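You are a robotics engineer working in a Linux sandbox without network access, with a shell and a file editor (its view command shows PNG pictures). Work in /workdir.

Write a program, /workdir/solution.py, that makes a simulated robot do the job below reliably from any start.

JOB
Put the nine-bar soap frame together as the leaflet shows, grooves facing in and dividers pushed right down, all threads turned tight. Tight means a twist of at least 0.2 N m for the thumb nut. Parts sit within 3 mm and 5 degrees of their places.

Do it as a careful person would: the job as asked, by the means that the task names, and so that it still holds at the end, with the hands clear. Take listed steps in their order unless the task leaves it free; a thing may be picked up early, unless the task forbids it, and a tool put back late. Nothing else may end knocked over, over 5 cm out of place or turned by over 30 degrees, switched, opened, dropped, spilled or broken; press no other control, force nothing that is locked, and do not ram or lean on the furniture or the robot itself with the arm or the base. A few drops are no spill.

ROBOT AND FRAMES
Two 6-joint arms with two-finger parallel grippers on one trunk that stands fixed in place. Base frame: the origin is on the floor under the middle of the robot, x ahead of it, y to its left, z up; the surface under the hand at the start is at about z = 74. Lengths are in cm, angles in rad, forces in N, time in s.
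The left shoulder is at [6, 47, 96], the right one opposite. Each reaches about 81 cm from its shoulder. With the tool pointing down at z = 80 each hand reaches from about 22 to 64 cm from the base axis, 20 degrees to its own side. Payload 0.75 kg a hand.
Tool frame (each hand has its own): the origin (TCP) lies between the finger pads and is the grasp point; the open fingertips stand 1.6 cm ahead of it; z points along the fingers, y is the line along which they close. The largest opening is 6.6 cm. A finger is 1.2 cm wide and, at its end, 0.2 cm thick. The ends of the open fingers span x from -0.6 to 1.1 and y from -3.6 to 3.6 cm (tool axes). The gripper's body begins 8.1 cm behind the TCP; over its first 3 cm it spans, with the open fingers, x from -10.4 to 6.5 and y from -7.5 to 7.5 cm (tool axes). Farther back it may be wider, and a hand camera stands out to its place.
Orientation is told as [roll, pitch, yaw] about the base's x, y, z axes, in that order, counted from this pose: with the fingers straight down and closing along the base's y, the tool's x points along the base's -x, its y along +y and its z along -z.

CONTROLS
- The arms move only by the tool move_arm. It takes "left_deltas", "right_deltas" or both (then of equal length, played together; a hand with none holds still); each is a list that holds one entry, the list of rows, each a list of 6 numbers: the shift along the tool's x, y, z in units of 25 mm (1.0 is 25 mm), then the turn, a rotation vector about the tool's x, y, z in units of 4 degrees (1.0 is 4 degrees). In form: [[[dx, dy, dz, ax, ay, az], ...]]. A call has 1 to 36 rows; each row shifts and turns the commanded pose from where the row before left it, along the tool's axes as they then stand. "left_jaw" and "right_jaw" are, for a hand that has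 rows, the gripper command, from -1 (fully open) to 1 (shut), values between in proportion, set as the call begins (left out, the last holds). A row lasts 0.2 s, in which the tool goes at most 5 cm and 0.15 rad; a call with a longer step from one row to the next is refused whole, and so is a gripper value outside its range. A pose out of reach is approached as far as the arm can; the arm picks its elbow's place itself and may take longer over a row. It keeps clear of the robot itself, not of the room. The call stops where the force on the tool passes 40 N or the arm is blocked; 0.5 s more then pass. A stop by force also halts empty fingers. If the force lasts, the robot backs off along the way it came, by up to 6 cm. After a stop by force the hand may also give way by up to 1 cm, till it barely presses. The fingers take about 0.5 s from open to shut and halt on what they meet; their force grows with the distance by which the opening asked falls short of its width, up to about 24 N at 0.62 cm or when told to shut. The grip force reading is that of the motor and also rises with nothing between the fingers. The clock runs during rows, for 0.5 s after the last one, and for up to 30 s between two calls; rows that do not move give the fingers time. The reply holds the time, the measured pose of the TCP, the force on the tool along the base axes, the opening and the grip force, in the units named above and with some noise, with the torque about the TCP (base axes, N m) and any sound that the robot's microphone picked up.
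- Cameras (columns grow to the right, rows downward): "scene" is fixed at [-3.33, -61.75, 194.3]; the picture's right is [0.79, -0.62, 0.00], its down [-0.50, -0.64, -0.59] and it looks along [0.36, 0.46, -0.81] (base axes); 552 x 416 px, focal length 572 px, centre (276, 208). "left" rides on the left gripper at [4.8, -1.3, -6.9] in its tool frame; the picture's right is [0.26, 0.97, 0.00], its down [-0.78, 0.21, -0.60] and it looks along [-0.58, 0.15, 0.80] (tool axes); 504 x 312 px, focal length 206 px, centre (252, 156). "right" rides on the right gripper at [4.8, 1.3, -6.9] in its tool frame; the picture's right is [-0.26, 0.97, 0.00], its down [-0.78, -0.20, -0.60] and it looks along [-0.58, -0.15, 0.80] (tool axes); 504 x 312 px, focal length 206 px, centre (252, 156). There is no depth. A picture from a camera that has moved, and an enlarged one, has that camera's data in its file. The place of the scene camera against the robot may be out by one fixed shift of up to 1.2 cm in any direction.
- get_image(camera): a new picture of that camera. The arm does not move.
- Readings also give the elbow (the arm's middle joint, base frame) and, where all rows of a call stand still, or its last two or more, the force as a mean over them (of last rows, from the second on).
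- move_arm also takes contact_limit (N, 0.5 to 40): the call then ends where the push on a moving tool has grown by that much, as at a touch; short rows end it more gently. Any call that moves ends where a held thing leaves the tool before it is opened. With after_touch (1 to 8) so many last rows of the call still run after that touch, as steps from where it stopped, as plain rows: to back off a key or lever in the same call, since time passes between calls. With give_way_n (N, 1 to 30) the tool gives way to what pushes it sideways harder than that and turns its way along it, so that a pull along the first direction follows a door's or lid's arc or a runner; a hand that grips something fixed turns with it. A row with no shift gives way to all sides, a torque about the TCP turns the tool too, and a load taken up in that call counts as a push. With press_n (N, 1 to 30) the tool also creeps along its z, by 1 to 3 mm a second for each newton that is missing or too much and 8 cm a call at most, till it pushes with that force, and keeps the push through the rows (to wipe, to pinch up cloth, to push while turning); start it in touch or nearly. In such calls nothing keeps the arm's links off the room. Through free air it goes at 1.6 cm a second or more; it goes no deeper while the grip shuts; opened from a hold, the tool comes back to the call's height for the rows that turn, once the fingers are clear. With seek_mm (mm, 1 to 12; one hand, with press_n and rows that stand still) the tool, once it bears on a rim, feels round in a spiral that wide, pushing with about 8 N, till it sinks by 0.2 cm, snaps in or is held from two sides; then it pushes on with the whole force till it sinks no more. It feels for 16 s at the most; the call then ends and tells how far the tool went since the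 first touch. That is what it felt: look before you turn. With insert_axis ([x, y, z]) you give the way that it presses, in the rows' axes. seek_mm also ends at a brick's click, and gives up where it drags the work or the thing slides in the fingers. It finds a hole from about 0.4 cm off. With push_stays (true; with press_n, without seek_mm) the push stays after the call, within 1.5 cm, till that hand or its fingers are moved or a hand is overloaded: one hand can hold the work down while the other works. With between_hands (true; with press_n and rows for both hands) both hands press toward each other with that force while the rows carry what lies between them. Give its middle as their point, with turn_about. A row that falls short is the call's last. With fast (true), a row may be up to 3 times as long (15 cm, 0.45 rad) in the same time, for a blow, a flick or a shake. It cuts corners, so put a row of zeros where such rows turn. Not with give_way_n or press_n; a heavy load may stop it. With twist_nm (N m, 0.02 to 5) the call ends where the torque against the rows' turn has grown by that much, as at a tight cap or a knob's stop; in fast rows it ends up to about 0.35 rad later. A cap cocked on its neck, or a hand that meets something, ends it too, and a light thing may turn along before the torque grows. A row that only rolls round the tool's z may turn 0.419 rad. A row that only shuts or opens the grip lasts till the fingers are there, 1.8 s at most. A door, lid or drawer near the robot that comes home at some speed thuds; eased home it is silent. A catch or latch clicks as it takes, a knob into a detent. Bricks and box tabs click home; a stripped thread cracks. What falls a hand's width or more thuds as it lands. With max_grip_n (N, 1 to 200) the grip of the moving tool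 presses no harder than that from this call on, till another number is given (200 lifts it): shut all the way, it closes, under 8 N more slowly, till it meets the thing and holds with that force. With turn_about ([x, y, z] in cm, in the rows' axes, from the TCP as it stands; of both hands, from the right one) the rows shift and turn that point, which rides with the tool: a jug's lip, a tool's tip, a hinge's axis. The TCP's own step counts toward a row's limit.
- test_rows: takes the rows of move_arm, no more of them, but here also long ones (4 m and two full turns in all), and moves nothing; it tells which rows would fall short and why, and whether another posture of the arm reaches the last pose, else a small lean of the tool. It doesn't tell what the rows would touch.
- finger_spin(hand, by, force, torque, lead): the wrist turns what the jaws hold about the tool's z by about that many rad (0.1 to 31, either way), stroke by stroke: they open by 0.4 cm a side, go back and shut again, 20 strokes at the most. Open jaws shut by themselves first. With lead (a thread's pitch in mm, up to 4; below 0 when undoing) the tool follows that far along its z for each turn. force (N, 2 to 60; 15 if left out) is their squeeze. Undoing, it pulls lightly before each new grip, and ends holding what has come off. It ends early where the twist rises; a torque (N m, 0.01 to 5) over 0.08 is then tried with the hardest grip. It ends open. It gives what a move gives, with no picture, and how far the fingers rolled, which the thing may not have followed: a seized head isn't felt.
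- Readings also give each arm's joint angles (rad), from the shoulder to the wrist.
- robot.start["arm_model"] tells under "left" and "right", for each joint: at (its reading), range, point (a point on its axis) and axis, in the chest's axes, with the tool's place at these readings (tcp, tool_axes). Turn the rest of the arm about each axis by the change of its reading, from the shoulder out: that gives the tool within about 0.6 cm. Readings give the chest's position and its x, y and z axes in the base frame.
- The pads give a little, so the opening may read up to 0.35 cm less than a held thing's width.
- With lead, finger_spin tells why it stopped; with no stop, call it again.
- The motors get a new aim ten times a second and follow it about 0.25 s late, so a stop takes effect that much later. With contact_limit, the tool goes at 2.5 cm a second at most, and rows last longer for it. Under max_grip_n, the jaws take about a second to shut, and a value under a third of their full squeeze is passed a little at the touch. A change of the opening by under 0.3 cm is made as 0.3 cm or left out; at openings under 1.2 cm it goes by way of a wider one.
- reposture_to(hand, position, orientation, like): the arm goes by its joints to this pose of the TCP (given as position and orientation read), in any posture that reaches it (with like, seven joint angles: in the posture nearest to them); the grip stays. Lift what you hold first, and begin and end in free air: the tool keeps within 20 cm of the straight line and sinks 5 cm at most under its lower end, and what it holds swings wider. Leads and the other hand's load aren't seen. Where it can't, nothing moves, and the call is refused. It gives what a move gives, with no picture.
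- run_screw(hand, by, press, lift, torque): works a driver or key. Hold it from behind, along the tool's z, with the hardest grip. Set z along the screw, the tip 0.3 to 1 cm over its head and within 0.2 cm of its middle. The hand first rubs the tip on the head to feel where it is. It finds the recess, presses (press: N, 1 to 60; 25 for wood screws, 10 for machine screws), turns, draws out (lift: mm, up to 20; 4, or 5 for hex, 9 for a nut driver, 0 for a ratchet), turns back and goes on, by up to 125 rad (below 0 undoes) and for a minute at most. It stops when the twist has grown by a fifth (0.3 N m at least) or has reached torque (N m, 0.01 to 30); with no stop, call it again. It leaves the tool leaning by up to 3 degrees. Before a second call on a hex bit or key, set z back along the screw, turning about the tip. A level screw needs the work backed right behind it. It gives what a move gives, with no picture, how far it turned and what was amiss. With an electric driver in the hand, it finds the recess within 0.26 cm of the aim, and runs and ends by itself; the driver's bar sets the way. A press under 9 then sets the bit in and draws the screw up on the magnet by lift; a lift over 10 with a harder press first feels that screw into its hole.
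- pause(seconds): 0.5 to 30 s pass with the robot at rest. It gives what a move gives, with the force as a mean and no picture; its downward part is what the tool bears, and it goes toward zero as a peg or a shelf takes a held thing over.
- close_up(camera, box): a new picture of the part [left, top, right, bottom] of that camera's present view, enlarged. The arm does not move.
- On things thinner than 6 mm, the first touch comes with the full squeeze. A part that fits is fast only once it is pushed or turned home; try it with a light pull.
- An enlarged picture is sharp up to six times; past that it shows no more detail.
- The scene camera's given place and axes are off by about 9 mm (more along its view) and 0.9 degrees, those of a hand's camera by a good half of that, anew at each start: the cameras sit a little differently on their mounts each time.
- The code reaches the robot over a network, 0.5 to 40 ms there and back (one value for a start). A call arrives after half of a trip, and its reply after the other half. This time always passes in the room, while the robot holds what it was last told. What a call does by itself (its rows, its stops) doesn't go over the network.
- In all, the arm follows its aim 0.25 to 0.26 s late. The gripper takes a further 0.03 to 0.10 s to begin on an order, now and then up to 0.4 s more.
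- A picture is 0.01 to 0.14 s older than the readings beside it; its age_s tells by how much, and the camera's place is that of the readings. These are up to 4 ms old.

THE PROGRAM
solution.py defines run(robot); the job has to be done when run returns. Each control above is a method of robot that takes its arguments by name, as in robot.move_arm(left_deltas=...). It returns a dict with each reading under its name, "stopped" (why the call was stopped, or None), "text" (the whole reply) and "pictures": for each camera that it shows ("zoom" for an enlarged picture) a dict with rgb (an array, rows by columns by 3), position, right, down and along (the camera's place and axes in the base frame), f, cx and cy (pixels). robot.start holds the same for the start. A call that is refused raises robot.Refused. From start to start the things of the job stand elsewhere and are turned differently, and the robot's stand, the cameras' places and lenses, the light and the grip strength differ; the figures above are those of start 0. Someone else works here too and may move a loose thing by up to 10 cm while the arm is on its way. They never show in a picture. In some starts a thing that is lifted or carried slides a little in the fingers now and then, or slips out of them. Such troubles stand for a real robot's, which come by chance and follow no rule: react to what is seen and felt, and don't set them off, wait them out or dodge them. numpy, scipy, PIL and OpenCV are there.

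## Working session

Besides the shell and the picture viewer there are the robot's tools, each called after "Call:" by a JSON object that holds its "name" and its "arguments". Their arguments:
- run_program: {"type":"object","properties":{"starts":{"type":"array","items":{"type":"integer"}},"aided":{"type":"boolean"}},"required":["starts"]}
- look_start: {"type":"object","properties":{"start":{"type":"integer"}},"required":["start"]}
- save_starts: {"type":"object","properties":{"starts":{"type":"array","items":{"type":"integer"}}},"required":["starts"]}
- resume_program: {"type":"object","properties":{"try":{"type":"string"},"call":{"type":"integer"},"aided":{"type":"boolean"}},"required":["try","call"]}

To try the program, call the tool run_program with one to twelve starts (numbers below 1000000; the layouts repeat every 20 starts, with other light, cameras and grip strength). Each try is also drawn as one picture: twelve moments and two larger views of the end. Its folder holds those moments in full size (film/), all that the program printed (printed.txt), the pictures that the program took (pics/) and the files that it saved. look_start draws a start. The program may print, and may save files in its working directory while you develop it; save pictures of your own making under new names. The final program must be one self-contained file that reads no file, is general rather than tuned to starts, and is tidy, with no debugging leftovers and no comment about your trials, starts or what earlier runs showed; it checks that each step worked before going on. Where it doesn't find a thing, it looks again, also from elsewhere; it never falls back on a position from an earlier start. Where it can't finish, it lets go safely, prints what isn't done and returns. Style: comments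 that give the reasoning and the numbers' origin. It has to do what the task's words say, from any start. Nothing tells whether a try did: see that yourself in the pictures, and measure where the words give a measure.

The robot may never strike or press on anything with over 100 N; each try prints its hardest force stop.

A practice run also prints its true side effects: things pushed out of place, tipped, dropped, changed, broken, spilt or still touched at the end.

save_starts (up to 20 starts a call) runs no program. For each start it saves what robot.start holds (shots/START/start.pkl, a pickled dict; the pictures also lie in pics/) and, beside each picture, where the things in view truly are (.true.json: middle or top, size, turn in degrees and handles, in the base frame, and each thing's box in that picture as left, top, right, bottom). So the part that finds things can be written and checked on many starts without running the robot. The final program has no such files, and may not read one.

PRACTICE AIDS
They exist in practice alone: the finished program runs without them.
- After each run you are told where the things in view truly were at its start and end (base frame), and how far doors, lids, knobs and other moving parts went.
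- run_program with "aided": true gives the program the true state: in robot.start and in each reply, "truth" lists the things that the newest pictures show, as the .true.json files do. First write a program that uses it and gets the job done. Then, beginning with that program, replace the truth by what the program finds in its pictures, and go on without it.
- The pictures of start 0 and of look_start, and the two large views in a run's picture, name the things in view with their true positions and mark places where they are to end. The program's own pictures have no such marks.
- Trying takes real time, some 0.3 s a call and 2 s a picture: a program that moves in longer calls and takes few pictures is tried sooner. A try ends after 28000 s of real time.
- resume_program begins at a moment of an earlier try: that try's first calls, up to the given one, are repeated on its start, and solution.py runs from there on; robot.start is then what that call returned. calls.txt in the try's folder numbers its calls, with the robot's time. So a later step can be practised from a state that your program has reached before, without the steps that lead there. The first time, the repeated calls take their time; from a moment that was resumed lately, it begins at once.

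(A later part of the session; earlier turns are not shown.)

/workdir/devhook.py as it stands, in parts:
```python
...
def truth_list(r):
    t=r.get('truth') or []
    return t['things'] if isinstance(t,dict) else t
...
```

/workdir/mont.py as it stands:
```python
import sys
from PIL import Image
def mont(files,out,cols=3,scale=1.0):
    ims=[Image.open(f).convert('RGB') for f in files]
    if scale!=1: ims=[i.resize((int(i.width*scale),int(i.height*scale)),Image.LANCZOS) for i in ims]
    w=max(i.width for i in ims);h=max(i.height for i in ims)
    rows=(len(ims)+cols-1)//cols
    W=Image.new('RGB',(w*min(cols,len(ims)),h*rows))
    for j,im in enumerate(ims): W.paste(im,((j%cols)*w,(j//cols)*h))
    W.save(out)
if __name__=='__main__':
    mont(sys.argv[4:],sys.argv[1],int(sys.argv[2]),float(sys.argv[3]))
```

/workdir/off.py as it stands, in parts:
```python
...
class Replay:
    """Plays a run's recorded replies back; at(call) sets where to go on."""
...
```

```bash
cd /workdir && sed -n 330,620p src/i_job.py
```

```text
            if np.abs(self.off_seat(part, seat)).max() > 0.3:
                self.measure(part, 2.5)
                self.note('down seen', self.off_seat(part, seat).ravel())
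            if not 0.3 < self.off_seat(part, seat)[:, 2].max() < 0.7:
                break
        return np.abs(self.off_seat(part, seat)[:, 2]).max() < 0.35

    def insert(self, arm, seat):
        """Brings the held part into its seat. Where it catches, it is drawn out and lined up anew."""
        part, entry = arm.held, ENTRY[arm.held.kind]
        # A wall has guides on its outer side only, and its foot can catch on them; so it enters a little farther in.
        way_in = seat @ pose(0.12 * Y * (part.kind in WALLS))
        arm.goal = self.over(arm, seat, 0)
        self.travel(arm, arm.within_reach(self.over(arm, seat, entry + 3.0)))
        guides = apply(self.base.T @ pose(entry * Z) @ seat, part.shape.corners)
        self.stand_by(self.other(arm), guides, [self.over(arm, seat, height) for height in (entry + 0.7, entry + 3.0, 0)])
        for _ in range(4):
            self.line_up(arm, way_in)
            if self.enter(arm, way_in) and self.push_home(arm, seat):
                return
            self.line(arm, shifted(arm.hand.T, (entry + 1.5 - self.off_seat(part, seat)[:, 2].min()) * Z), 1.0)
        raise Trouble(f'the {part.kind} does not go down between its guides')

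    def book(self, part):
        """Notes a part as fitted if it sits in a free seat. A nut stands 0.6 cm high till it is turned down."""
        for k, seat in enumerate(SEATS[part.kind]):
            own = min((seat, seat @ HALF_TURN), key=lambda T: np.abs(self.off_seat(part, T)).max())
            miss = self.off_seat(part, own)
            if (self.seated[part.kind][k] is None and part.T[2, 2] > 0.98 and np.abs(miss[:, :2]).max() < 0.3
                    and np.abs(miss[:, 2]).max() < (1.0 if part.kind == 'nut' else 0.3)):
                self.note('seated', part.kind, miss.ravel(), truth_near(self, part))
                self.seated[part.kind][k] = part
                part.hand_to(self.base)
                if part.kind != 'nut':
                    # Its guides hold it to within a millimetre, which makes it a landmark for the next parts.
                    part.local = seat
                    self.belief.reset(part, doubt((0.06, 0.04, 0.02), (0.7, 0.1, 0.2)))
                return True
        return False

    def fit_next(self, kind):
        """Brings one more part of a kind to a free seat, or at least a step nearer to it."""
        base = self.base
        # A part that lies in or on the frame would be in the way of the others, so it comes first.
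        parts = self.loose(kind)
        parts = list(filter(self.holder, parts)) or [part for part in parts if self.over_base(part.middle)] or parts
        starts = [(part, part.T) for part in parts]
        free = [k for k, part in enumerate(self.seated[kind]) if part is None]
        goals, relays = [base.T @ SEATS[kind][k] for k in free], [base.T @ T for T in RELAYS.get(kind, ())]
        relays = [T for T in relays if gap([Body(kind, shifted(T, 0.3 * Z))], self.loose(kind)) > 0.5]
        plan = direct = self.cheapest(starts, goals, self.arms)
        for arm, T in itertools.product(self.arms, relays):
            first = self.cheapest(starts, [T], [arm]) if plan.cost > RELAY_COST + 1.0 else NO_PLAN
            if first.cost + RELAY_COST < plan.cost:
                onward = min((self.cheapest([(Body(kind), first.goal)], goals, [next_arm]) for next_arm in self.arms), key=cost_of)
                plan = min(plan, first._replace(cost=first.cost + RELAY_COST + onward.cost), key=cost_of)
        if plan.cost == np.inf:
            return self.stow(parts[0], []) if self.holder(parts[0]) else self.turn_upright(parts, goals + relays)
        arm, part, seat = plan.arm, plan.part, inverse(base.T) @ plan.goal
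        self.note('plan', kind, arm.name, round(plan.cost, 1), plan is direct, show(plan.grip.T))
        self.pick(plan)
        if plan is not direct:
            return self.put_down(arm, base.T @ seat, base)
        self.insert(arm, seat)
        self.let_go(arm, base)
        part.put(base.T @ seat @ pose(0.6 * Z * (kind == 'nut')))
        self.belief.reset(part, doubt((0.1, 0.1, 0.25), (1.5, 1.0, 0.4)))
        if not self.measure(part, 0.0):
            raise Lost(part)
        if not self.book(part):
            raise Trouble(f'the {kind} does not sit in its place: {self.off_seat(part, seat)}')

    def strokes_for(self, arm, nut):
        """For each lean of the hand, the longest clockwise stroke with a nut on its stud: (cost, arm, grip, angles).

        Upright, the wrist gives nearly a full turn. At a far stud the hand has to lean, which leaves a part of one.
        """
        strokes = []
        for lean in np.outer((0, 8, 16, 23, 30, 36, 42), (DEG, -DEG)).ravel()[1:]:
            grip, runs, last = Grip(0.65 * Z, -Z, Y, lean, 2.6, 0), [[]], np.zeros(6)
            for angle in -np.arange(72) * 10 * DEG:
                U = flat(*nut.at, angle) @ grip.T
                q, fits = arm.joints_for(U), strain(arm, U) < 1.5
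                runs += [[]] * bool(not fits or np.abs(q - last).max() > 0.6)
                runs[-1], last = runs[-1] + [angle] * bool(fits), q
            angles = max(runs, key=len)
            if len(angles) > 3:
                strokes.append((-(len(angles) - 1) * (1 - 1.3 * lean ** 2), arm, grip, angles))
        return strokes

    def is_tight(self, nut):
        """Whether the wrist has felt a nut tight: once by a wide margin, or three times by a smaller one.

        A reading is good to about 0.03 N m. Between 0.25 and 0.6 N m, by the nut's angle, the fingers slip round it.
        """
        twists = np.sort(self.twists.get(nut, []) + [0.0] * 3)
        return twists[-1] > TIGHT + 0.15 or twists[-3] > TIGHT + 0.05

    def tighten(self, nut, seat):
        """Runs a nut down its stud, stroke by stroke, till the wrist feels it tight."""
        base = self.base
        for _, arm, grip, angles in sorted((own for arm in self.arms for own in self.strokes_for(arm, nut)), key=cost_of):
            if all(self.room(arm, nut, flat(*nut.at, angle), grip) > 0.1 for angle in angles[::3]):
                break
        else:
            raise Trouble('no hand can turn the nut on this stud')
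        first, last, upright = angles[0], angles[-1], -grip.T[2, 2]
        height, turned, angle = np.clip(self.off_seat(nut, seat)[0, 2], 0, 0.65), 0.0, first
        self.note('tighten', arm.name, show(grip.T), round(first - last, 2), height)

        def at(angle, lift=0.0):
            sunk = min(turned * PITCH / (2 * np.pi), height)
            return flat(*apply(base.T, seat[:3, 3] + (height - sunk + lift) * Z), angle) @ grip.T

        def arc(start, end, pace, lift=0.0):
            return [arm.joints_for(at(angle, lift)) for angle in np.linspace(start, end, int(abs(end - start) / pace) + 2)[1:]]

        arm.goal = at(first)
        self.travel(arm, arm.within_reach(at(first, 4.0)), {arm: WIDEST})
        self.stand_by(self.other(arm), nut.corners, [at(angle) for angle in np.linspace(first, last, 9)])
        if not self.measure(nut) and nut not in self.twists:
            raise Lost(nut)
        self.line(arm, at(first), 1.0, {arm: grip.opening})
        while not self.is_tight(nut) and turned < MOST_TURNING:
            self.settle(arm, at(angle))
            self.shut_on(arm, nut, grip)
            twists, walked = self.twists.setdefault(nut, []), 0.0
            # Fingers that slip round a snug nut walk off it sideways, and have to take hold anew in time.
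            while not self.is_tight(nut) and angle > last + 0.05 and walked < 0.35:
                # Once the nut bears, the twist grows by up to 0.5 N m per rad; so it is read after every short piece.
                bears = max(twists[-6:], default=0.0) > 0.1
                piece = min(0.2 if bears else max((height - 0.18) * 2 * np.pi / PITCH - turned, 0.7), angle - last)
                aims = arm.aims_along(arc(angle, angle - piece, 0.3 if first - last > 5.0 else 0.15, -0.1))[:-1]
                if self.play({arm: aims}, rest=0, fast=True) or arm.width < 2.0:
                    raise Trouble('the fingers came off the nut')
                angle, turned = angle - piece, turned + piece
                twists.append((-arm.torque @ arm.hand.T[:3, 2] - WRIST_FRICTION * (upright > 0.98)) / upright)
                walked = abs(step_between(at(angle), arm.hand.T)[0]) * (bears or twists[-1] > 0.1)
                if bears or twists[-1] > 0.1: self.note('twist', round(turned, 1), round(twists[-1], 2), arm.width, show(inverse(at(angle)) @ arm.hand.T))
            self.play({arm: [arm.q]}, {arm: grip.opening}, rest=2)
            if not self.is_tight(nut):
                if angle < last + 0.6:
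                    self.follow({arm: arc(angle, first, 0.3)}, fast=True)
                    angle = first
                self.belief.loosen(base, NUDGED * (0.5, 0.5, 0, 0, 0, 0.5) * (3 if walked else 1))
                self.belief.loosen(nut, doubt((0.01, 0.01, 0.1), (0.1, 0.1, 15.0)))
                self.fit(list(filter(None, [self.picture(self.other(arm).camera, base.corners)])))
        self.back_off(arm, grip.opening)
        nut.local = seat @ pose(max(height - turned * PITCH / (2 * np.pi), 0) * Z)
        self.belief.reset(nut, doubt((0.03, 0.03, 0.25), (0.5, 0.5, 15.0)))
        self.belief.loosen(base, NUDGED * (2, 2, 0, 0, 0, 2))
        self.measure(nut, 0.0)
        self.note('tight', round(turned, 1), np.sort(self.twists[nut])[-3:], self.off_seat(nut, seat)[0], truth_near(self, nut))
        if not self.is_tight(nut) or self.off_seat(nut, seat)[0, 2] > 0.3:
            del self.twists[nut][:]
            raise Trouble(f'after {turned:.0f} rad the nut is not tight on its bar')
        self.tight.append(nut)

    def next_step(self):
        """Does the first thing that is still to be done; False when nothing is."""
        for arm in self.arms:
            arm.goal = None
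        if self.front is None or self.surveys < 2 and self.missing() and not any(self.seated['side']):
            self.survey()
            return True
        if not any(self.seated['side']) and not any(part.parent is self.base or self.holder(part) for part in self.all_of('side')):
            goal, in_way = self.place_for_base()
            self.note('base goal', goal is not None and show(goal), in_way)
            in_way = [arm.held for arm in self.arms if arm.held] or in_way
            if in_way:
                self.stow(in_way[0], self.way_of_base(self.base.T if goal is None else goal))
                return True
            if goal is not None:
                self.pull_base(goal)
                return True
        for kind in ORDER:
            if None in self.seated[kind]:
                if self.loose(kind):
                    self.fit_next(kind)
                else:
                    self.survey()
                    if not self.loose(kind):
                        raise Trouble(f'a {kind} is nowhere to be seen')
                return True
        for nut, seat in zip(self.seated['nut'], SEATS['nut']):
            if nut not in self.tight:
                self.tighten(nut, seat)
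                return True
        return False

    def draw_clear(self):
        """Lifts the hands out of whatever they were at. Gives the parts that have slipped out of them."""
        self.call('pause', seconds=1.0)
        slipped = []
        for arm in self.arms:
            if self.has_slipped(arm):
                arm.held.hand_to(None)
                slipped, arm.held = slipped + [arm.held], None
        low = [arm for arm in self.arms if arm.hand.at[2] < TABLE_Z + 13]
        for arm in low:
            arm.aim = arm.q
            if not arm.held:
                self.jaws(arm, min(arm.width + 1.2, WIDEST))
        for arm in low:
            if arm.held:
                self.line(arm, arm.within_reach(shifted(arm.hand.T, 6.0 * Z)), 1.0)
            else:
                self.back_off(arm, arm.width)
        return slipped

    def recover(self, trouble):
        """After a step went wrong: draws the hands clear and looks for whatever went missing."""
        for arm in self.arms:
            arm.failures += [] if arm.goal is None else [arm.goal]
            arm.goal = None
        lost = self.draw_clear() + trouble.parts
        # The fault may also lie in what has been learnt about the arms and the cameras.
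        self.distrust(0.3 if any(part.kind == 'base' for part in lost) else 0.08)
        for part in dict.fromkeys(lost):
            if not self.holder(part) and part in self.things:
                self.relocate(part)
        for part in self.loose(*ORDER):
            if not self.holder(part):
                self.book(part)

    def progress(self):
        return len(self.tight) + sum(part is not None for parts in self.seated.values() for part in parts)

    def work(self):
        """Works through the steps. Gives the last trouble if MOST_TRIES steps in a row have added nothing to the frame."""
        pending, last, tries, reached = None, None, 0, 0
        while tries < MOST_TRIES:
            try:
                if pending:
                    handled, pending = pending, None
                    self.recover(handled)
                if not self.next_step():
                    return None
                self.checkpoint()
            except Trouble as trouble:
                self.note('TROUBLE', trouble)
                pending, last, tries = trouble, trouble, tries + 1
            tries, reached = (tries + 1 if self.progress() <= reached else 0), max(reached, self.progress())
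        return last or Trouble('the parts could not be brought nearer to their places')

    def withdraw(self):
        """Puts down whatever is still in a hand, and draws both arms back."""
        for attempt in range(4):
            with contextlib.suppress(Trouble):
                self.draw_clear()
                for arm in self.arms:
                    if arm.held and attempt == 0:
                        self.stow(arm.held, [])
                    if arm.held:
                        self.lay_down(arm)
                for arm in self.arms:
                    self.park(arm)
                return

    def undone(self):
        return [f'{parts.count(None)} {kind}(s) not in place' for kind, parts in self.seated.items() if None in parts] + [
            f'{STOCK["nut"] - len(self.tight)} nut(s) not tight'] * (len(self.tight) < STOCK['nut'])


def do_job(job):
    try:
        trouble = job.work()
    except Exception as error:      # whatever went wrong, the hands still have to let go and draw back
        trouble = error
    job.withdraw()
    if trouble:
        print(f'Not done: {", ".join(job.undone())}. Last trouble: {trouble}.')
    else:
        print('The frame is together and all nuts are tight.')


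def run(robot):
    do_job(Job(robot))
```

```bash
cd /workdir && cat views.py off.py tl.sh lg.sh drops.py devhook.py; ls runs | tail -15
```

```text
# views.py: helper: the job at a trouble, with the pictures that its relocation took
from off import *
import off
def at_trouble(run,call):
    """state just after the trouble at that call (cached)"""
    r=Replay(run);p=f'{r.dir}/tr{call:04d}.bin'
    os.makedirs('/tmp/ov',exist_ok=True);os.chdir('/tmp/ov')
    if not os.path.exists(p):
        src=f'/workdir/old/src_{run[:3]}'
        os.system(f'cd /workdir; SRC={src} python3 t12.py {run} {max(c for c in cks(run) if c<call)} {call} > /dev/null')
    j=load_job(open(p,'rb').read(),r)
    for k,v in dict(headings={},gone=[],searches=0).items(): j.__dict__.setdefault(k,v)
    return j,r
def recorded_views(j,r,last):
    cams={v:k for k,v in j.cameras.items()};views=[]
    while NCALL[0]<last:
        e=r.log[NCALL[0]+1]
        if e[1] in('get_image','close_up'):
            p=list(j.call(e[1],**e[2])['pictures'].values())[0];cam=cams[e[2]['camera']]
            for arm in j.arms:
                if arm.camera is cam: arm.take_picture(p)
            views.append(View(p,cam,j.stance()));views[-1].n=NCALL[0]
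        else: j.call(e[1])
    return views
def truth(j,kind): return [(t['centre'],t['yaw'],t['tilt']) for t in truth_list(j.last) if KIND.get(t['name'])==kind]
def case(run,call,last):
    j,r=at_trouble(run,call);lost=j.lost or next(a.held for a in j.arms if a.held)
    for a in j.arms:
        if a.held is lost: lost.hand_to(None);a.held=None
    j.seated[lost.kind]=[None if p is lost else p for p in j.seated[lost.kind]]
    j.drop(lost);j.distrust(.08);views=recorded_views(j,r,last);j.take_in(views,j.things)
    return j,views,lost
# offline: load a checkpoint as `job`
import glob,os,sys
_src=''.join(open(f).read() for f in sorted(glob.glob(os.environ.get('SRC','/workdir/src')+'/[a-y]_*.py')))+open('/workdir/devhook.py').read().replace("open('log.txt','w')","sys.stdout")
exec(compile(_src,'sol','exec'))
def ck(run,call): return load_job(open(glob.glob(f'/workdir/runs/*{run}*/ck{call:04d}.bin')[0],'rb').read(),None)
OFFLINE=True
from PIL import Image
class Done(Exception): pass
class Replay:
    """Plays a run's recorded replies back; at(call) sets where to go on."""
    def __init__(s,run):
        s.dir=sorted(glob.glob(f'/workdir/runs/*{run}*'))[-1];s.log={};f=open(s.dir+'/replies.pkl','rb');s.sums=None;s.stop=1e9
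        while True:
            try: e=pickle.load(f)
            except EOFError: break
            s.log[e[0] if e[1]!='start' else 'start']=e
    def full(s,r):
        if s.sums is None and r['pictures']:
            p=s.dir+'/sums.pkl'
            if not os.path.exists(p): pickle.dump({int(np.asarray(Image.open(f).convert('RGB')).sum()):f for f in glob.glob(s.dir+'/pics/*.png')},open(p,'wb'))
            s.sums=pickle.load(open(p,'rb'))
        return {**r,'pictures':{n:{**p,'rgb':np.asarray(Image.open(s.sums[p['rgb']]).convert('RGB'))} for n,p in r['pictures'].items()}}
    @property
    def start(s): return s.full(s.log['start'][3])
    def __getattr__(s,n):
        def f(**k):
            e=s.log.get(NCALL[0])
            if not e or e[1]!=n or NCALL[0]>s.stop: raise Done(f'{NCALL[0]}: asked {n}, recorded {e and e[1]}')
            return s.full(e[3])
        return f
def again(run,call=0,stop=1e9):
    """The job as at a checkpoint, with a robot that replays the run; overlays go to /tmp/ov."""
    r=Replay(run);r.stop=stop;os.makedirs('/tmp/ov',exist_ok=True);os.chdir('/tmp/ov');os.system('rm -f /tmp/ov/*')
    if not call: NCALL[0]=0;return Job(r)
    return load_job(open(f'{r.dir}/ck{call:04d}.bin','rb').read(),r)
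def cks(run): return [int(f[-8:-4]) for f in sorted(glob.glob(f'/workdir/runs/*{run}*/ck*.bin'))]
Replay.Refused=ZeroDivisionError
def upgrade(j):
    if not hasattr(j,'twists'): j.twists={}
    if not hasattr(j,'trunk'):
        for a in j.arms: a.turret=Body('turret',a.shoulder);a.goal=None;a.failures=[]
        j.trunk=[Body('platform')]+[a.turret for a in j.arms];j.backdrop=[Body('floor',flat(j.front,0,74))]
#!/bin/sh
# tl.sh run from to: troubles and drops only
./lg.sh $1 $2 $3 | grep -E "DROP|FOUND|TROUBLE|grooves .* [123]$|put down|handover|gone" | cut -c1-135 | awk '{k=$0; sub(/^\[[0-9]*\] /,"",k); if (k!=p) print; p=k}'
#!/bin/sh
# lg.sh run from to
awk -F'[][ ]' -v a=$2 -v b=$3 '$2>=a && $2<=b' runs/$1/log.txt | grep -v -E "servo|twist" | sed 's/array//g; s/  */ /g; s/ [0-9]*s\]/]/; s/np.float64//g' | cut -c1-150


# ---- practice only: lets parts go on purpose, to try the recovery ----
import sys
DROP=dict(rng=None,left={},last=None,p=0.5,rows=(8,18),kinds=ORDER[:5],tighten=False,nuts=False)
_take_hold=Hands.take_hold
def take_hold(self,arm,part,grip):
    _take_hold(self,arm,part,grip);rng=DROP['rng']
    key=self.progress()
    go=rng.random()<DROP['p'] and DROP['last']!=key and part.kind in DROP['kinds']
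    DROP['left'][arm.name]=int(rng.integers(*DROP['rows'])) if go else None
Hands.take_hold=take_hold
_call2=Cell.call
def call2(self,control,**k):
    names=[sys._getframe(i).f_code.co_name for i in range(1,5)]
    for arm in self.arms:
        n=DROP['left'].get(arm.name)
        if control=='move_arm' and arm.held and n is not None and arm.name+'_deltas' in k and ('pick' in names or 'travel' in names):
            rows=k[arm.name+'_deltas'][0]
            if len(rows)<n: DROP['left'][arm.name]=n-len(rows);continue
            DROP['left'][arm.name]=None;DROP['last']=self.progress()
            _call2(self,control,**{**k,arm.name+'_deltas':[rows[:max(n,1)]]})
            say('DROP',arm.held.kind,arm.held.middle)
            still=[[[0.]*6]*3]
            _call2(self,control,**{arm.name+'_deltas':still,arm.name+'_jaw':float(np.clip(1-2*(arm.width+.9)/WIDEST,-1,1))})
            r=_call2(self,control,**{arm.name+'_deltas':still,arm.name+'_jaw':1.0})
            return {**r,'stopped':'dropped on purpose'}
    return _call2(self,control,**k)
Cell.call=call2
_relocate=Job.relocate
def relocate(self,lost):
    old=list(self.things);_relocate(self,lost)
    for b in self.things:
        if b not in old: say('FOUND',b.kind,b.middle,'x',b.T[:3,0],'z',b.T[:3,2],truth_near(self,b))
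    if self.missing(lost.kind): say('NOTFOUND',[(t['centre'],t['yaw'],t['tilt']) for t in truth_list(self.last) if KIND.get(t['name'])==lost.kind])
Job.relocate=relocate
def experiment(job):
    DROP['rng']=np.random.default_rng(int(abs(sum(job.robot.start['left_position']))*1000))
    if not DROP['tighten']: Job.tighten=lambda self,nut,seat:self.tight.append(nut)
    if not DROP['nuts']:
        step=Job.next_step;Job.next_step=lambda self:None in self.seated['bar'] and step(self)
    do_job(job)


# ---- development only ----
import pickle, time, os, base64, zlib, traceback
T0=time.time();NCALL=[0]
np.set_printoptions(suppress=True,linewidth=200,precision=2)
def overlay(view,bodies,scene):
    im=cv2.resize(np.clip(view.rgb,0,255).astype(np.uint8),None,fx=2,fy=2,interpolation=cv2.INTER_CUBIC)
    m=Marks(view,bodies,scene,spacing=5) if bodies else None
    if m and m.count:
        m.search(np.maximum(3,3*m.errors()))
        for p,a in zip(m.origin,m.hits()):
            cv2.circle(im,tuple(int(round(v*8)) for v in (p+.5)*2-.5),9,(0,255,0) if a else (255,0,255),-1,cv2.LINE_AA,3)
    return im
_call=Cell.call
TRUTH={}
def lean_reply(r): return {**{a:b for a,b in r.items() if a!='pictures'},'pictures':{n:{**p,'rgb':int(np.asarray(p['rgb']).sum())} for n,p in (r.get('pictures') or {}).items()}}
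def record(control,k,r):
    if not OFFLINE:
        with open('replies.pkl','ab') as f: pickle.dump((NCALL[0],control,k,lean_reply(r)),f)
OFFLINE=False
def call(self,control,**k):
    NCALL[0]+=1;r=_call(self,control,**k);record(control,k,r);self.last={**getattr(self,'last',{}),**{a:b for a,b in r.items() if a!='pictures'}}
    if r.get('stopped'): say('stopped:',r['stopped'])
    for line in r.get('text','').split('\n'):
        if 'sound' in line.lower() or 'heard' in line.lower(): say('TEXT',line[:200])
    return r
Cell.call=call
LOGF=open('log.txt','w')
def say(*a): print(f'[{NCALL[0]} {time.time()-T0:.0f}s]',*a,file=LOGF,flush=True)
Cell.note=lambda self,*a:say(*a)
Cell.verbose=False
_fit=Cell.fit
def fit(self,views,subjects=()):
    r=_fit(self,views,subjects)
    for view in in_turn(views):
        im=overlay(view,self.things,self.scene)
        cv2.putText(im,f'{getattr(view,"n",0)} {self.cameras[view.camera]} '+' '.join(f'{b.kind}:{v[0]:.2f}/{v[1]:.2f}/{v[2]}' for b,v in r.items()),(5,22),0,.75,(255,255,0),2)
        n=getattr(view,'n',NCALL[0]);cv2.imwrite(f'o{n:04d}.jpg',im[...,::-1],[1,80])
    return r
Cell.fit=fit
_picture=Cell.picture
def picture(self,*a):
    v=_picture(self,*a)
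    if v: v.n=NCALL[0]
    return v
Cell.picture=picture
KIND={'frame base':'base','frame side':'side','frame end':'end','long divider':'long divider','cross divider':'cross divider','clamp bar':'bar','thumb nut':'nut'}
def truth_list(r):
    t=r.get('truth') or []
    return t['things'] if isinstance(t,dict) else t
def truth_near(c,part):
    ts=[t for t in truth_list(c.last) if KIND.get(t['name'])==part.kind]
    if not ts: return ''
    t=min(ts,key=lambda t:norm(part.middle-t['centre']));return f"TRUE {t['centre']} y{t['yaw']} t{t['tilt']}"
def show(T):
    s=step_between(np.eye(4),T);return f'{s[:3]} {s[3:]/DEG}'
Body.__repr__=lambda b:b.kind
def _flat(o,memo):
    if id(o) in memo: return ('ref',memo[id(o)])
    if isinstance(o,Shape): return ('shape',[k for k,v in SHAPES.items() if v is o][0])
    if type(o).__name__ in('Body','Linkage','Arm','Belief','View','Job','Grip'):
        memo[id(o)]=len(memo);i=memo[id(o)]
        return ('obj',type(o).__name__,i,[(k,_flat(v,memo)) for k,v in o.__dict__.items() if k not in('robot','rgb','blurred','last')])
    if isinstance(o,(list,tuple)): return (type(o).__name__,[_flat(v,memo) for v in o])
    if isinstance(o,dict): return ('dict',[(_flat(k,memo),_flat(v,memo)) for k,v in o.items()])
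    return ('raw',o)
def _build(t,memo):
    if t[0]=='ref': return memo[t[1]]
    if t[0]=='shape': return SHAPES[t[1]]
    if t[0]=='obj':
        o=memo[t[2]]=object.__new__(globals()[t[1]])
        for k,v in t[3]: o.__dict__[k]=_build(v,memo)
        return o
    if t[0] in('list','tuple'): return {'list':list,'tuple':tuple}[t[0]](_build(v,memo) for v in t[1])
    if t[0]=='dict': return {_build(k,memo):_build(v,memo) for k,v in t[1]}
    return t[1]
def checkpoint(self):
    open(f'ck{NCALL[0]:04d}.bin','wb').write(zlib.compress(pickle.dumps((NCALL[0],_flat(self,{})))));say('checkpoint t',self.last.get('t'))
Job.checkpoint=checkpoint
_recover=Job.recover
def recover(self,trouble):
    self.lost=(getattr(trouble,'parts',[]) or [None])[0]
    if not OFFLINE: open(f'tr{NCALL[0]:04d}.bin','wb').write(zlib.compress(pickle.dumps((NCALL[0],_flat(self,{})))))
    _recover(self,trouble)
Job.recover=recover
def load_job(data,robot):
    NCALL[0],t=pickle.loads(zlib.decompress(data));job=_build(t,{});job.robot=robot;return job
RESUME=None
_work=Job.work
def work(self):
    try: return _work(self)
    except Exception:
        say(traceback.format_exc()[-1200:]);raise
Job.work=work
def run(robot):
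    record('start',{},robot.start)
    try:
        if RESUME: job=load_job(base64.b64decode(RESUME),robot)
        else:
            job=Job(robot)
        (globals().get('experiment') or do_job)(job)
    except Exception:
        say(traceback.format_exc()[-900:])
    say('end');print(open('log.txt').read()[-150:])
032_start149
032_start150
032_start154
033_start160
033_start161
033_start162
033_start163
033_start164
033_start165
033_start166
033_start167
033_start168
033_start169
033_start171
033_start173
```

```bash
cd /workdir && ./tl.sh 033_start166 0 2000 | tail -22; echo; ./tl.sh 033_start167 0 2000 | tail -30; echo; ./lg.sh 033_start165 0 2000 | grep -B6 -A3 "stopped: .*[fF]orce" | head -30
```

```text
[492] DROP cross divider [ 46.66 -27.19 80.35]
[494] TROUBLE the arm was stopped: dropped on purpose
[507] FOUND cross divider [ 47. -26.28 76.89] x [-0.01 1. -0. ] z [0.11 0. 0.99] TRUE [46.3, -26.6, 76.9] y-90.0 t7
[550] DROP cross divider [ 45.83 -22.6 87.05]
[552] TROUBLE the arm was stopped: dropped on purpose
[561] FOUND cross divider [ 47.86 -23.28 76.24] x [-0.41 0.9 0.15] z [0.91 0.41 0.06] TRUE [47.2, -23.7, 76.2] y-66.0 t86
[575] handover right 1.4 [-1.63 1.28 2.07] [89.58 5.86 6.47] [1.87 0. 3.97] [179.56 0. -12.56] [36. 6.52 94.52] [ 0. 68.88 166.3 ]
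[593] TROUBLE a cross divider is not where it was
[607] FOUND cross divider [59.65 5.47 74.13] x [1. 0.03 0. ] z [-0.03 1. 0.01] TRUE [59.2, 5.0, 74.1] y1.0 t90
[607] TROUBLE no hand can bring a cross divider from where it lies to where it has to go
[619] FOUND cross divider [59.7 5.48 74.16] x [ 1. 0.02 -0.01] z [-0.02 1. 0.03] TRUE [59.2, 5.0, 74.1] y1.0 t90
[619] TROUBLE no hand can bring a cross divider from where it lies to where it has to go
[629] FOUND cross divider [59.64 5.48 74.15] x [-1. -0.03 -0. ] z [-0.03 1. 0.01] TRUE [59.2, 5.0, 74.1] y1.0 t90
[629] TROUBLE no hand can bring a cross divider from where it lies to where it has to go
[641] FOUND cross divider [59.66 5.47 74.12] x [-1. -0.03 -0. ] z [-0.03 1. 0. ] TRUE [59.2, 5.0, 74.1] y1.0 t90
[641] TROUBLE no hand can bring a cross divider from where it lies to where it has to go
[652] FOUND cross divider [59.66 5.47 74.13] x [-1. -0.03 -0. ] z [-0.03 1. 0.01] TRUE [59.2, 5.0, 74.1] y1.0 t90
[652] TROUBLE no hand can bring a cross divider from where it lies to where it has to go
[662] FOUND cross divider [59.68 5.48 74.18] x [-1. -0.02 0.01] z [-0.02 1. 0.03] TRUE [59.2, 5.0, 74.1] y1.0 t90
[662] TROUBLE no hand can bring a cross divider from where it lies to where it has to go
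[672] FOUND cross divider [59.65 5.49 74.14] x [1. 0.03 0. ] z [-0.03 1. -0.01] TRUE [59.2, 5.0, 74.1] y1.0 t90
[672] TROUBLE no hand can bring a cross divider from where it lies to where it has to go

[50] TROUBLE the arm was stopped: stopped in row 6 (left hand): the held thing left the tool; the commanded pose is now the measured on
[63] FOUND side [50.18 31. 77.15] x [-0.08 1. 0. ] z [-0.01 -0. 1. ] TRUE [50.4, 31.2, 77.1] y-85.0 t0
[182] DROP end [ 48.35 -27.87 80.52]
[184] TROUBLE the arm was stopped: dropped on purpose
[197] FOUND end [ 48.32 -27.83 77.23] x [0. 1. 0.01] z [-0.01 -0.01 1. ] TRUE [48.8, -27.6, 77.1] y-90.0 t0
[297] DROP cross divider [ 40.79 -27.69 83.1 ]
[299] TROUBLE the arm was stopped: dropped on purpose
[312] FOUND cross divider [ 40.77 -27.91 76.97] x [ 0.01 1. -0. ] z [0.02 0. 1. ] TRUE [41.2, -27.7, 76.9] y-90.0 t2
[356] DROP cross divider [ 41.46 -12.19 84.62]
[358] TROUBLE the arm was stopped: dropped on purpose
[372] FOUND cross divider [ 39.67 -14.22 76.62] x [0. 0.98 0.21] z [-1. -0. 0.03] TRUE [40.1, -14.0, 76.6] y-90.0 t90
[387] handover right 1.3 [ 1.7 -1.15 2.04] [ 8.86 -121.33 -124.41] [-2.35 0. 3.85] [180. 0. 0.] [31.29 -8.74 94.52] [-40.73 -23.51 56.7
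[407] handover left 8.6 [-2.3 0.02 3.87] [-179.57 0.28 -0.09] [7.08 0. 3.77] [ -0. -150. -0.] [30. -9.48 94.52] [ 0. 68.88 166.3 ]
[410] TROUBLE the right arm has no clear way to [ 23. -3. 102.]
[411] TROUBLE the left arm has no clear way to [27. 8. 97.]

[270] FOUND end [ 47.73 -37.47 76.77] x [-0.16 0.99 0. ] z [0.99 0.16 0.01] TRUE [47.7, -37.5, 76.7] y-81.0 t90
[270] FOUND cross divider [ 44.82 -42.51 76.91] x [-0. 1. -0.] z [-0.07 0. 1. ] TRUE [44.7, -42.5, 76.9] y-90.0 t3
[272] judged {end: ([ 0.98, 0.96, 141. ])}
[272] grooves 1.5 0
[274] judged {end: ([ 0.84, 0.68, 168. ])}
[274] grooves 1.5 0
[277] stopped: stopped in row 4 (right hand): the force on the tool passed its limit at 52 N (the readings are from after the stop); the commanded pos
[277] TROUBLE the arm was stopped: stopped in row 4 (right hand): the force on the tool passed its limit at 52 N (the readings are from after the stop
[285] judged {base: ([ 0.81, 0.76, 314. ]), end: ([ 0.84, 0.58, 115. ])}
[285] TROUBLE the end lies otherwise than it seemed from afar
[293] judged {end: ([ 0.78, 0.67, 138. ])}
```

```bash
cd /workdir && grep -h -E "\] (down|down seen) " runs/033_*/log.txt | awk '{print}' | sed 's/  */ /g' | python3 -c "
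import sys,re,numpy as np
rows=[]
for l in sys.stdin:
    v=np.array(re.findall(r'\[([^\]]*)\]',l)[-1].split(),float)
    if 'seen' in l or max(v[2],v[5])>0.25: print(l.strip())
" | head -70
```

```text
[116 482s] down [0.08 0.05 0.35 0.08 0.06 0.22]
[118 485s] down seen [0.13 0.14 0.5 0.13 0.15 0.24]
[288 1346s] down [0.03 0.17 0.31 0.03 0.14 0.25]
[290 1350s] down seen [0.11 0.14 0.32 0.11 0.07 0.21]
[207 855s] down [-0.29 -0.21 0.09 -0.29 -0.19 0.31]
[210 861s] down seen [-0.08 -0.02 0.22 -0.08 0.01 0.07]
[412 1373s] down [ 0.05 -0.01 0.26 0.05 0.03 0.21]
[169 665s] down [-0.26 -0.29 0.03 -0.26 -0.11 0.26]
[262 896s] down [-0.16 -0.16 0.29 -0.16 -0.14 0.34]
[265 901s] down seen [-0.09 0.01 0.25 -0.09 -0. 0.26]
```

```bash
cd /workdir && grep -l "down seen" runs/033_*/log.txt; ./lg.sh 033_start161 280 300; echo; for r in runs/033_*; do grep -q "116 482s" $r/log.txt && ./lg.sh $(basename $r) 110 130; done; echo; grep -h -E "\] (down|down seen) " runs/031_*/log.txt runs/032_*/log.txt| sed 's/  */ /g' | python3 -c "
import sys,re,numpy as np
n=0
for l in sys.stdin:
    v=np.array(re.findall(r'\[([^\]]*)\]',l)[-1].split(),float);n+=1
    if 'seen' in l or max(v[2],v[5])>0.28: print(l.strip())
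print(n)
" | head -70
```

```text
runs/033_start161/log.txt
runs/033_start163/log.txt
runs/033_start171/log.txt
[280] judged {base: ([ 0.87, 0.8 , 315. ]), end: ([ 0.89, 0.87, 399. ])}
[280] over end [ 0.17 -0.27 5.24 0.17 -0.23 5.23]
[286] judged {base: ([ 0.85, 0.8 , 268. ]), end: ([ 0.89, 0.86, 385. ])}
[286] entered [0.1 0.16 3.54 0.1 0.13 3.45]
[288] down [0.03 0.17 0.31 0.03 0.14 0.25]
[290] judged {base: ([ 0.84, 0.8 , 278. ]), end: ([ 0.86, 0.85, 324. ])}
[290] down seen [0.11 0.14 0.32 0.11 0.07 0.21]
[293] down [ 0.06 -0.07 0.06 0.06 -0.04 -0.03]
[298] wider end [ 0.52 0.42 444. ] [ 0.77 0.54 395. ]
[298] judged {base: ([ 0.82, 0.78, 422. ]), end: ([ 0.77, 0.54, 395. ])}
[298] TROUBLE the end does not sit in its place: [[0.01 1.14 0.42]

[114] judged {base: ([ 0.86, 0.8 , 293. ]), side: ([ 0.92, 0.84, 320. ])}
[114] entered [0.15 0.27 3.75 0.15 0.23 3.45]
[116] down [0.08 0.05 0.35 0.08 0.06 0.22]
[118] judged {base: ([ 0.79, 0.78, 305. ]), side: ([ 0.87, 0.78, 268. ])}
[118] down seen [0.13 0.14 0.5 0.13 0.15 0.24]
[121] down [0.03 0.05 0.17 0.03 0.06 0.03]
[126] wider side [ 0.72 0.25 271. ] [ 0.85 0.56 237. ]
[126] judged {base: ([ 0.7 , 0.69, 414. ]), side: ([ 0.85, 0.56, 237. ])}
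[126] TROUBLE the side does not sit in its place: [[0.05 0.19 0.53]

[87 520s] down [-0.08 0.51 0.38 -0.08 0.49 0.53]
[90 527s] down seen [-0.07 0.41 0.42 -0.07 0.36 0.49]
[379 1095s] down [-0.11 -0.12 0.25 -0.11 -0.04 0.38]
[381 1106s] down seen [-0.11 -0.1 0.41 -0.11 -0.1 0.25]
[230 1501s] down [0.01 0.39 0.46 0.01 0.25 0.3 ]
[233 1508s] down seen [0.07 0.21 0.44 0.07 0.26 0.35]
[247 1530s] down [-0. 0.49 0.46 -0. 0.61 0.35]
[250 1537s] down seen [0.06 0.21 0.43 0.06 0.63 0.34]
[264 1560s] down [0.01 0.44 0.49 0.01 0.5 0.37]
[267 1566s] down seen [0.05 0.3 0.39 0.05 0.46 0.44]
[310 897s] down [0.23 0.17 0.31 0.23 0.13 0.09]
[96 428s] down [-0.08 0.56 0.32 -0.08 0.45 0.54]
[99 433s] down seen [-0.06 0.6 0.46 -0.05 0.31 0.44]
[117 455s] down [-0.07 0.38 0.31 -0.07 0.39 0.5 ]
[120 461s] down seen [-0.06 0.48 0.44 -0.06 0.24 0.44]
[468 1972s] down [ 0.49 -0.16 1.6 0.49 -0.15 1.25]
[470 1985s] down seen [ 0.45 -0.15 1.69 0.46 -0.1 1.25]
[482 2025s] down [ 0.39 -0.19 1.61 0.39 -0.15 1.32]
[484 2040s] down seen [ 0.36 -0.14 1.66 0.36 -0.1 1.29]
[499 2072s] down [ 0.42 -0.15 1.43 0.42 -0.15 1.15]
[501 2080s] down seen [ 0.43 -0.13 1.85 0.45 -0.11 0.95]
[533 2195s] down [-0.41 0.18 0.71 -0.4 0.21 1.05]
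[535 2205s] down seen [-0.76 0.12 0.01 -0.62 0.3 2. ]
[550 2258s] down [-0.41 0.15 0.84 -0.41 0.2 1.13]
[552 2265s] down seen [-0.78 0.11 0.02 -0.65 0.3 2.01]
[567 2293s] down [-0.09 0.19 1.06 -0.09 0.31 1.15]
[569 2298s] down seen [-0.52 0.14 0.02 -0.39 0.28 1.92]
[676 2600s] down [-0.41 0.21 0.47 -0.4 0.23 0.82]
[678 2606s] down seen [-0.58 0.02 0.05 -0.45 0.17 1.98]
[692 2637s] down [-0.55 0.15 0.76 -0.55 0.15 1.14]
[694 2647s] down seen [-0.9 0.07 0.05 -0.77 0.17 1.98]
[708 2675s] down [-0.68 0.21 0.58 -0.67 0.25 1.04]
[710 2681s] down seen [-0.88 0.16 0.01 -0.73 0.31 2.09]
[726 2701s] down [-0.4 0.14 0.75 -0.4 0.19 1. ]
[728 2703s] down seen [-0.64 0.04 0.01 -0.51 0.12 1.97]
[781 2813s] down [-0.25 0.1 0.84 -0.25 0.17 1.08]
[783 2816s] down seen [-0.53 0.06 0.05 -0.41 0.23 1.91]
[812 2860s] down [-0.46 0.18 0.64 -0.46 0.17 0.98]
[814 2864s] down seen [-0.67 0.03 0.04 -0.55 0.09 1.94]
[73 352s] down [-0.1 0.16 0.26 -0.1 0.17 0.38]
[76 356s] down seen [-0.02 0.16 0.42 -0.02 -0. 0.14]
250
```

```bash
cd /workdir && grep -l "116 482s" runs/033_*/log.txt; ./lg.sh 033_start163 96 150 | head -50; cat ov.py
```

```text
runs/033_start161/log.txt
[97] shut base 3.03 [-0.08 -0. 0.05] [-0.21 -0.04 -0.05]
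[98] shut base 3.03 [ 0.02 -0. 0.08] [0.04 0.09 0.04]
[98] pull [-12.73 1.98 0.05] [3.03, 3.03]
[99] pull [-0.73 0.17 0.01] [3.03, 3.03]
[100] pull [-0.02 0.02 0.01] [3.04, 3.03]
[107] judged {base: ([ 0.92, 0.89, 1056. ])}
[107] base at [ 32.78 -13.71 74. ] 89.60104811584775
[107] checkpoint t 225.7
[107] base goal False []
[107] plan side left 2.0 True [-1.09 0. 4.45] [ 0. 164. 0.]
[109] judged {side: ([ 0.92, 0.64, 51. ])}
[109] grooves 0.0 0
[111] judged {side: ([ 0.85, 0.74, 105. ])}
[111] grooves 0.0 0
[115] shut side 1.01 [ 0.02 -0. 0.13] [0.05 0.07 0.12]
[118] DROP side [48.36 15.14 83.72]
[120] TROUBLE the arm was stopped: dropped on purpose
[133] grooves 1.5 0
[133] relocated side []
[133] FOUND side [48.5 15.2 77.13] x [0.02 1. 0. ] z [-0.01 -0. 1. ] TRUE [48.8, 14.9, 77.1] y-92.0 t0
[133] base goal False []
[133] plan side left 2.1 True [-0.76 0. 4.26] [178.25 0. 25.05]
[135] judged {base: ([ 0.83, 0.83, 112. ]), side: ([ 0.88, 0.71, 50. ])}
[135] grooves 0.0 0
[137] judged {base: ([ 0.87, 0.82, 65. ]), side: ([ 0.92, 0.89, 108. ])}
[137] grooves 0.0 0
[140] shut side 1.01 [ 0.05 -0.03 0.01] [0.09 0.11 0.02]
[143] stand by right 0.71 True
[146] judged {base: ([ 0.89, 0.87, 320. ]), side: ([ 0.97, 0.9 , 315. ])}
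[146] over side [-0.06 0.19 7.42 -0.06 0.23 7.69]
[149] judged {base: ([ 0.81, 0.77, 372. ]), side: ([ 0.98, 0.86, 307. ])}
[149] over side [0. 0.2 5.33 0. 0.21 5.38]
import sys,glob
from mont import mont
run="/tmp/ov" if sys.argv[1]=="off" else sorted(glob.glob("runs/*"+sys.argv[1]+"*"))[-1];fs=sorted(glob.glob(run+'/o*.jpg'))
sel=[]
for a in sys.argv[4:]:
    lo,_,hi=a.partition('-');sel+=[f for f in fs if int(lo)<=int(f[-8:-4])<=int(hi or lo)]
print(run,[f[-8:-4] for f in sel]);mont(sel,'view/a.png',int(sys.argv[2]),float(sys.argv[3]))
```

```bash
cd /workdir && ./lg.sh 033_start161 100 160 | head -50; python3 ov.py 033_start161 3 0.5 117-126
```

```text
[101] stand by right 0.7 True
[104] judged {base: ([ 0.87, 0.82, 271. ]), side: ([ 0.87, 0.81, 336. ])}
[104] over side [-0.39 0.24 6.98 -0.39 0.21 7.4 ]
[107] judged {base: ([ 0.85, 0.82, 281. ]), side: ([ 0.89, 0.78, 333. ])}
[107] over side [-0.2 0.12 4.91 -0.2 0.18 5.08]
[114] judged {base: ([ 0.86, 0.8 , 293. ]), side: ([ 0.92, 0.84, 320. ])}
[114] entered [0.15 0.27 3.75 0.15 0.23 3.45]
[116] down [0.08 0.05 0.35 0.08 0.06 0.22]
[118] judged {base: ([ 0.79, 0.78, 305. ]), side: ([ 0.87, 0.78, 268. ])}
[118] down seen [0.13 0.14 0.5 0.13 0.15 0.24]
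[121] down [0.03 0.05 0.17 0.03 0.06 0.03]
[126] wider side [ 0.72 0.25 271. ] [ 0.85 0.56 237. ]
[126] judged {base: ([ 0.7 , 0.69, 414. ]), side: ([ 0.85, 0.56, 237. ])}
[126] TROUBLE the side does not sit in its place: [[0.05 0.19 0.53]
[131] plan side right 0.0 True [-0.35 0. 4.25] [180. 0. 0.]
[134] judged {base: ([ 0.97, 0.94, 100. ]), side: ([ 0.7 , 0.48, 89. ])}
[134] grooves 0.0 0
[136] judged {base: ([ 0.95, 0.91, 99. ]), side: ([ 0.68, 0.58, 133. ])}
[136] grooves 0.0 0
[139] shut side 1.01 [ 0.07 -0.03 -0.08] [ 0.09 0.07 -0.04]
[141] stand by left 0.61 False
[141] stand by left 0.61 True
[144] judged {base: ([ 0.95, 0.9 , 624. ]), side: ([ 0.88, 0.84, 347. ])}
[144] over side [-0.32 0.06 7.6 -0.32 -0.05 7.77]
[147] judged {base: ([ 0.92, 0.88, 633. ]), side: ([ 0.92, 0.78, 355. ])}
[147] over side [-0.04 0.14 5.45 -0.04 0.23 5.38]
[153] judged {base: ([ 0.89, 0.83, 552. ]), side: ([ 0.93, 0.79, 336. ])}
[153] entered [-0.05 0.13 3.64 -0.05 0.07 3.64]
[155] down [-0.11 0.03 -0.01 -0.11 0. 0.13]
[160] judged {base: ([ 0.88, 0.85, 526. ]), side: ([ 0.88, 0.65, 376. ])}
[160] seated side [-0.04 0.08 0.07 -0.04 0.06 0.04] TRUE [29.9, -2.6, 77.9] y90.0 t0
[160] checkpoint t 331.3
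[160] plan side left 3.0 True [1.93 0. 4.22] [ -0. -157. -0.]
runs/033_start161 ['0117', '0118', '0125', '0126']
```

View /workdir/view/a.png

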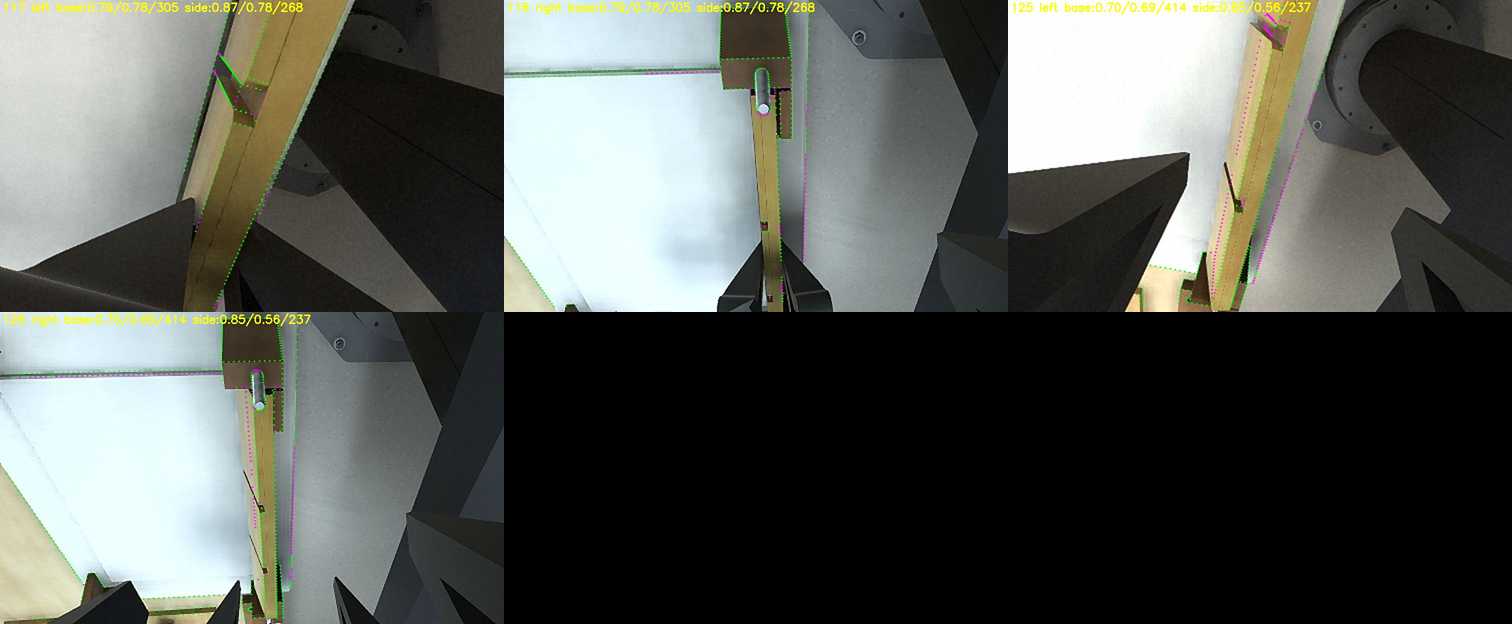

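```bash
cd /workdir && python3 - <<'E'
from off import *
r=Replay('033_start161')
for n in list(range(113,127))+list(range(285,299)):
    e=r.log[n];rep=e[3]
    ts=[(t['name'],t['centre'],t['yaw'],t['tilt']) for t in truth_list(rep) if t['name'] in('frame side','frame end','frame base') and t['centre'][0]<45] if rep.get('truth') else None
    print(n,e[1],{k:v for k,v in e[2].items() if 'deltas' not in k and k!='box'},rep.get('left_wrist_force'),rep.get('right_wrist_force'),rep.get('left_grip_width'),rep.get('right_grip_width'),ts if e[1]!='move_arm' else '')
E
```

```text
113 close_up {'camera': 'left'} None None None None [('frame base', [38.0, -2.6, 78.4], -90.0, 0), ('frame side', [30.2, -2.7, 81.5], 91.0, 1)]
114 close_up {'camera': 'right'} None None None None [('frame base', [38.0, -2.6, 78.4], -90.0, 0), ('frame side', [30.2, -2.7, 81.5], 91.0, 1)]
115 move_arm {'fast': False} [0.9, -1.7, 4.5] [0.4, -0.4, -1.2] 1.01 6.59 
116 move_arm {'fast': False} [-3.2, 8.4, -0.1] [0.5, 1.0, -0.8] 1.01 6.59 
117 close_up {'camera': 'left'} None None None None [('frame base', [38.0, -2.6, 78.4], -90.0, 0), ('frame side', [29.9, -2.7, 78.1], 91.0, 0)]
118 close_up {'camera': 'right'} None None None None [('frame base', [38.0, -2.6, 78.4], -90.0, 0), ('frame side', [29.9, -2.7, 78.1], 91.0, 0)]
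119 move_arm {'fast': False} [1.8, -1.0, -3.0] [0.0, -0.3, -0.2] 1.01 6.59 
120 move_arm {'fast': False} [0.7, 7.7, 2.1] [-0.2, 0.2, -1.1] 1.01 6.59 
121 move_arm {'fast': False} [5.4, -3.0, 1.0] [0.7, 0.3, -0.5] 1.01 6.59 
122 move_arm {'left_jaw': 0.24242424242424243, 'fast': False} [2.9, -4.4, 0.6] [1.4, 0.2, -0.1] 2.53 6.59 
123 move_arm {'fast': False} [2.4, -1.3, -0.6] [0.8, -0.6, -1.4] 2.53 6.59 
124 move_arm {'left_jaw': -1.0, 'fast': False} [-3.3, 5.8, -1.7] [0.5, 0.5, -0.4] 6.59 6.59 
125 close_up {'camera': 'left'} None None None None [('frame base', [37.9, -2.6, 78.4], -90.0, 0), ('frame side', [30.2, -2.6, 78.3], 90.0, 14)]
126 close_up {'camera': 'right'} None None None None [('frame base', [37.9, -2.6, 78.4], -90.0, 0), ('frame side', [30.2, -2.6, 78.3], 90.0, 14)]
285 close_up {'camera': 'left'} None None None None [('frame base', [38.0, -2.5, 78.4], -89.0, 0), ('frame side', [29.9, -2.5, 77.9], 91.0, 0), ('frame end', [38.2, -12.6, 81.3], -179.0, 0)]
286 close_up {'camera': 'right'} None None None None [('frame base', [38.0, -2.5, 78.4], -89.0, 0), ('frame side', [29.9, -2.5, 77.9], 91.0, 0), ('frame end', [38.2, -12.6, 81.3], -179.0, 0)]
287 move_arm {'fast': False} [0.1, 0.9, 0.5] [-4.0, -2.4, 11.9] 6.59 0.99 
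288 move_arm {'fast': False} [0.8, 0.9, -0.6] [-5.6, -3.1, 6.7] 6.59 0.99 
289 close_up {'camera': 'left'} None None None None [('frame base', [38.0, -2.5, 78.4], -89.0, 0), ('frame side', [29.9, -2.5, 77.9], 91.0, 0), ('frame end', [38.2, -12.8, 78.1], -179.0, 1)]
290 close_up {'camera': 'right'} None None None None [('frame base', [38.0, -2.5, 78.4], -89.0, 0), ('frame side', [29.9, -2.5, 77.9], 91.0, 0), ('frame end', [38.2, -12.8, 78.1], -179.0, 1)]
291 move_arm {'fast': False} [-0.4, 0.8, 0.2] [-1.0, 0.9, -1.8] 6.59 0.99 
292 move_arm {'fast': False} [-0.2, 0.3, -0.3] [-3.9, -1.4, 1.7] 6.59 0.99 
293 move_arm {'fast': False} [-0.1, -0.3, -0.9] [-1.2, 3.3, 3.6] 6.59 0.99 
294 move_arm {'right_jaw': 0.24242424242424243, 'fast': False} [0.3, -1.1, -0.3] [-1.8, -2.0, 0.2] 6.59 2.49 
295 move_arm {'fast': False} [0.7, -0.5, 0.2] [2.0, 1.3, -0.5] 6.59 2.49 
296 move_arm {'right_jaw': -1.0, 'fast': False} [0.4, 0.0, 0.5] [-0.2, 0.1, -1.4] 6.59 6.59 
297 close_up {'camera': 'left'} None None None None [('frame base', [38.0, -2.5, 78.4], -89.0, 0), ('frame side', [29.9, -2.5, 77.9], 91.0, 0), ('frame end', [38.1, -12.3, 78.3], -179.0, 22)]
298 close_up {'camera': 'right'} None None None None [('frame base', [38.0, -2.5, 78.4], -89.0, 0), ('frame side', [29.9, -2.5, 77.9], 91.0, 0), ('frame end', [38.1, -12.3, 78.3], -179.0, 22)]
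```

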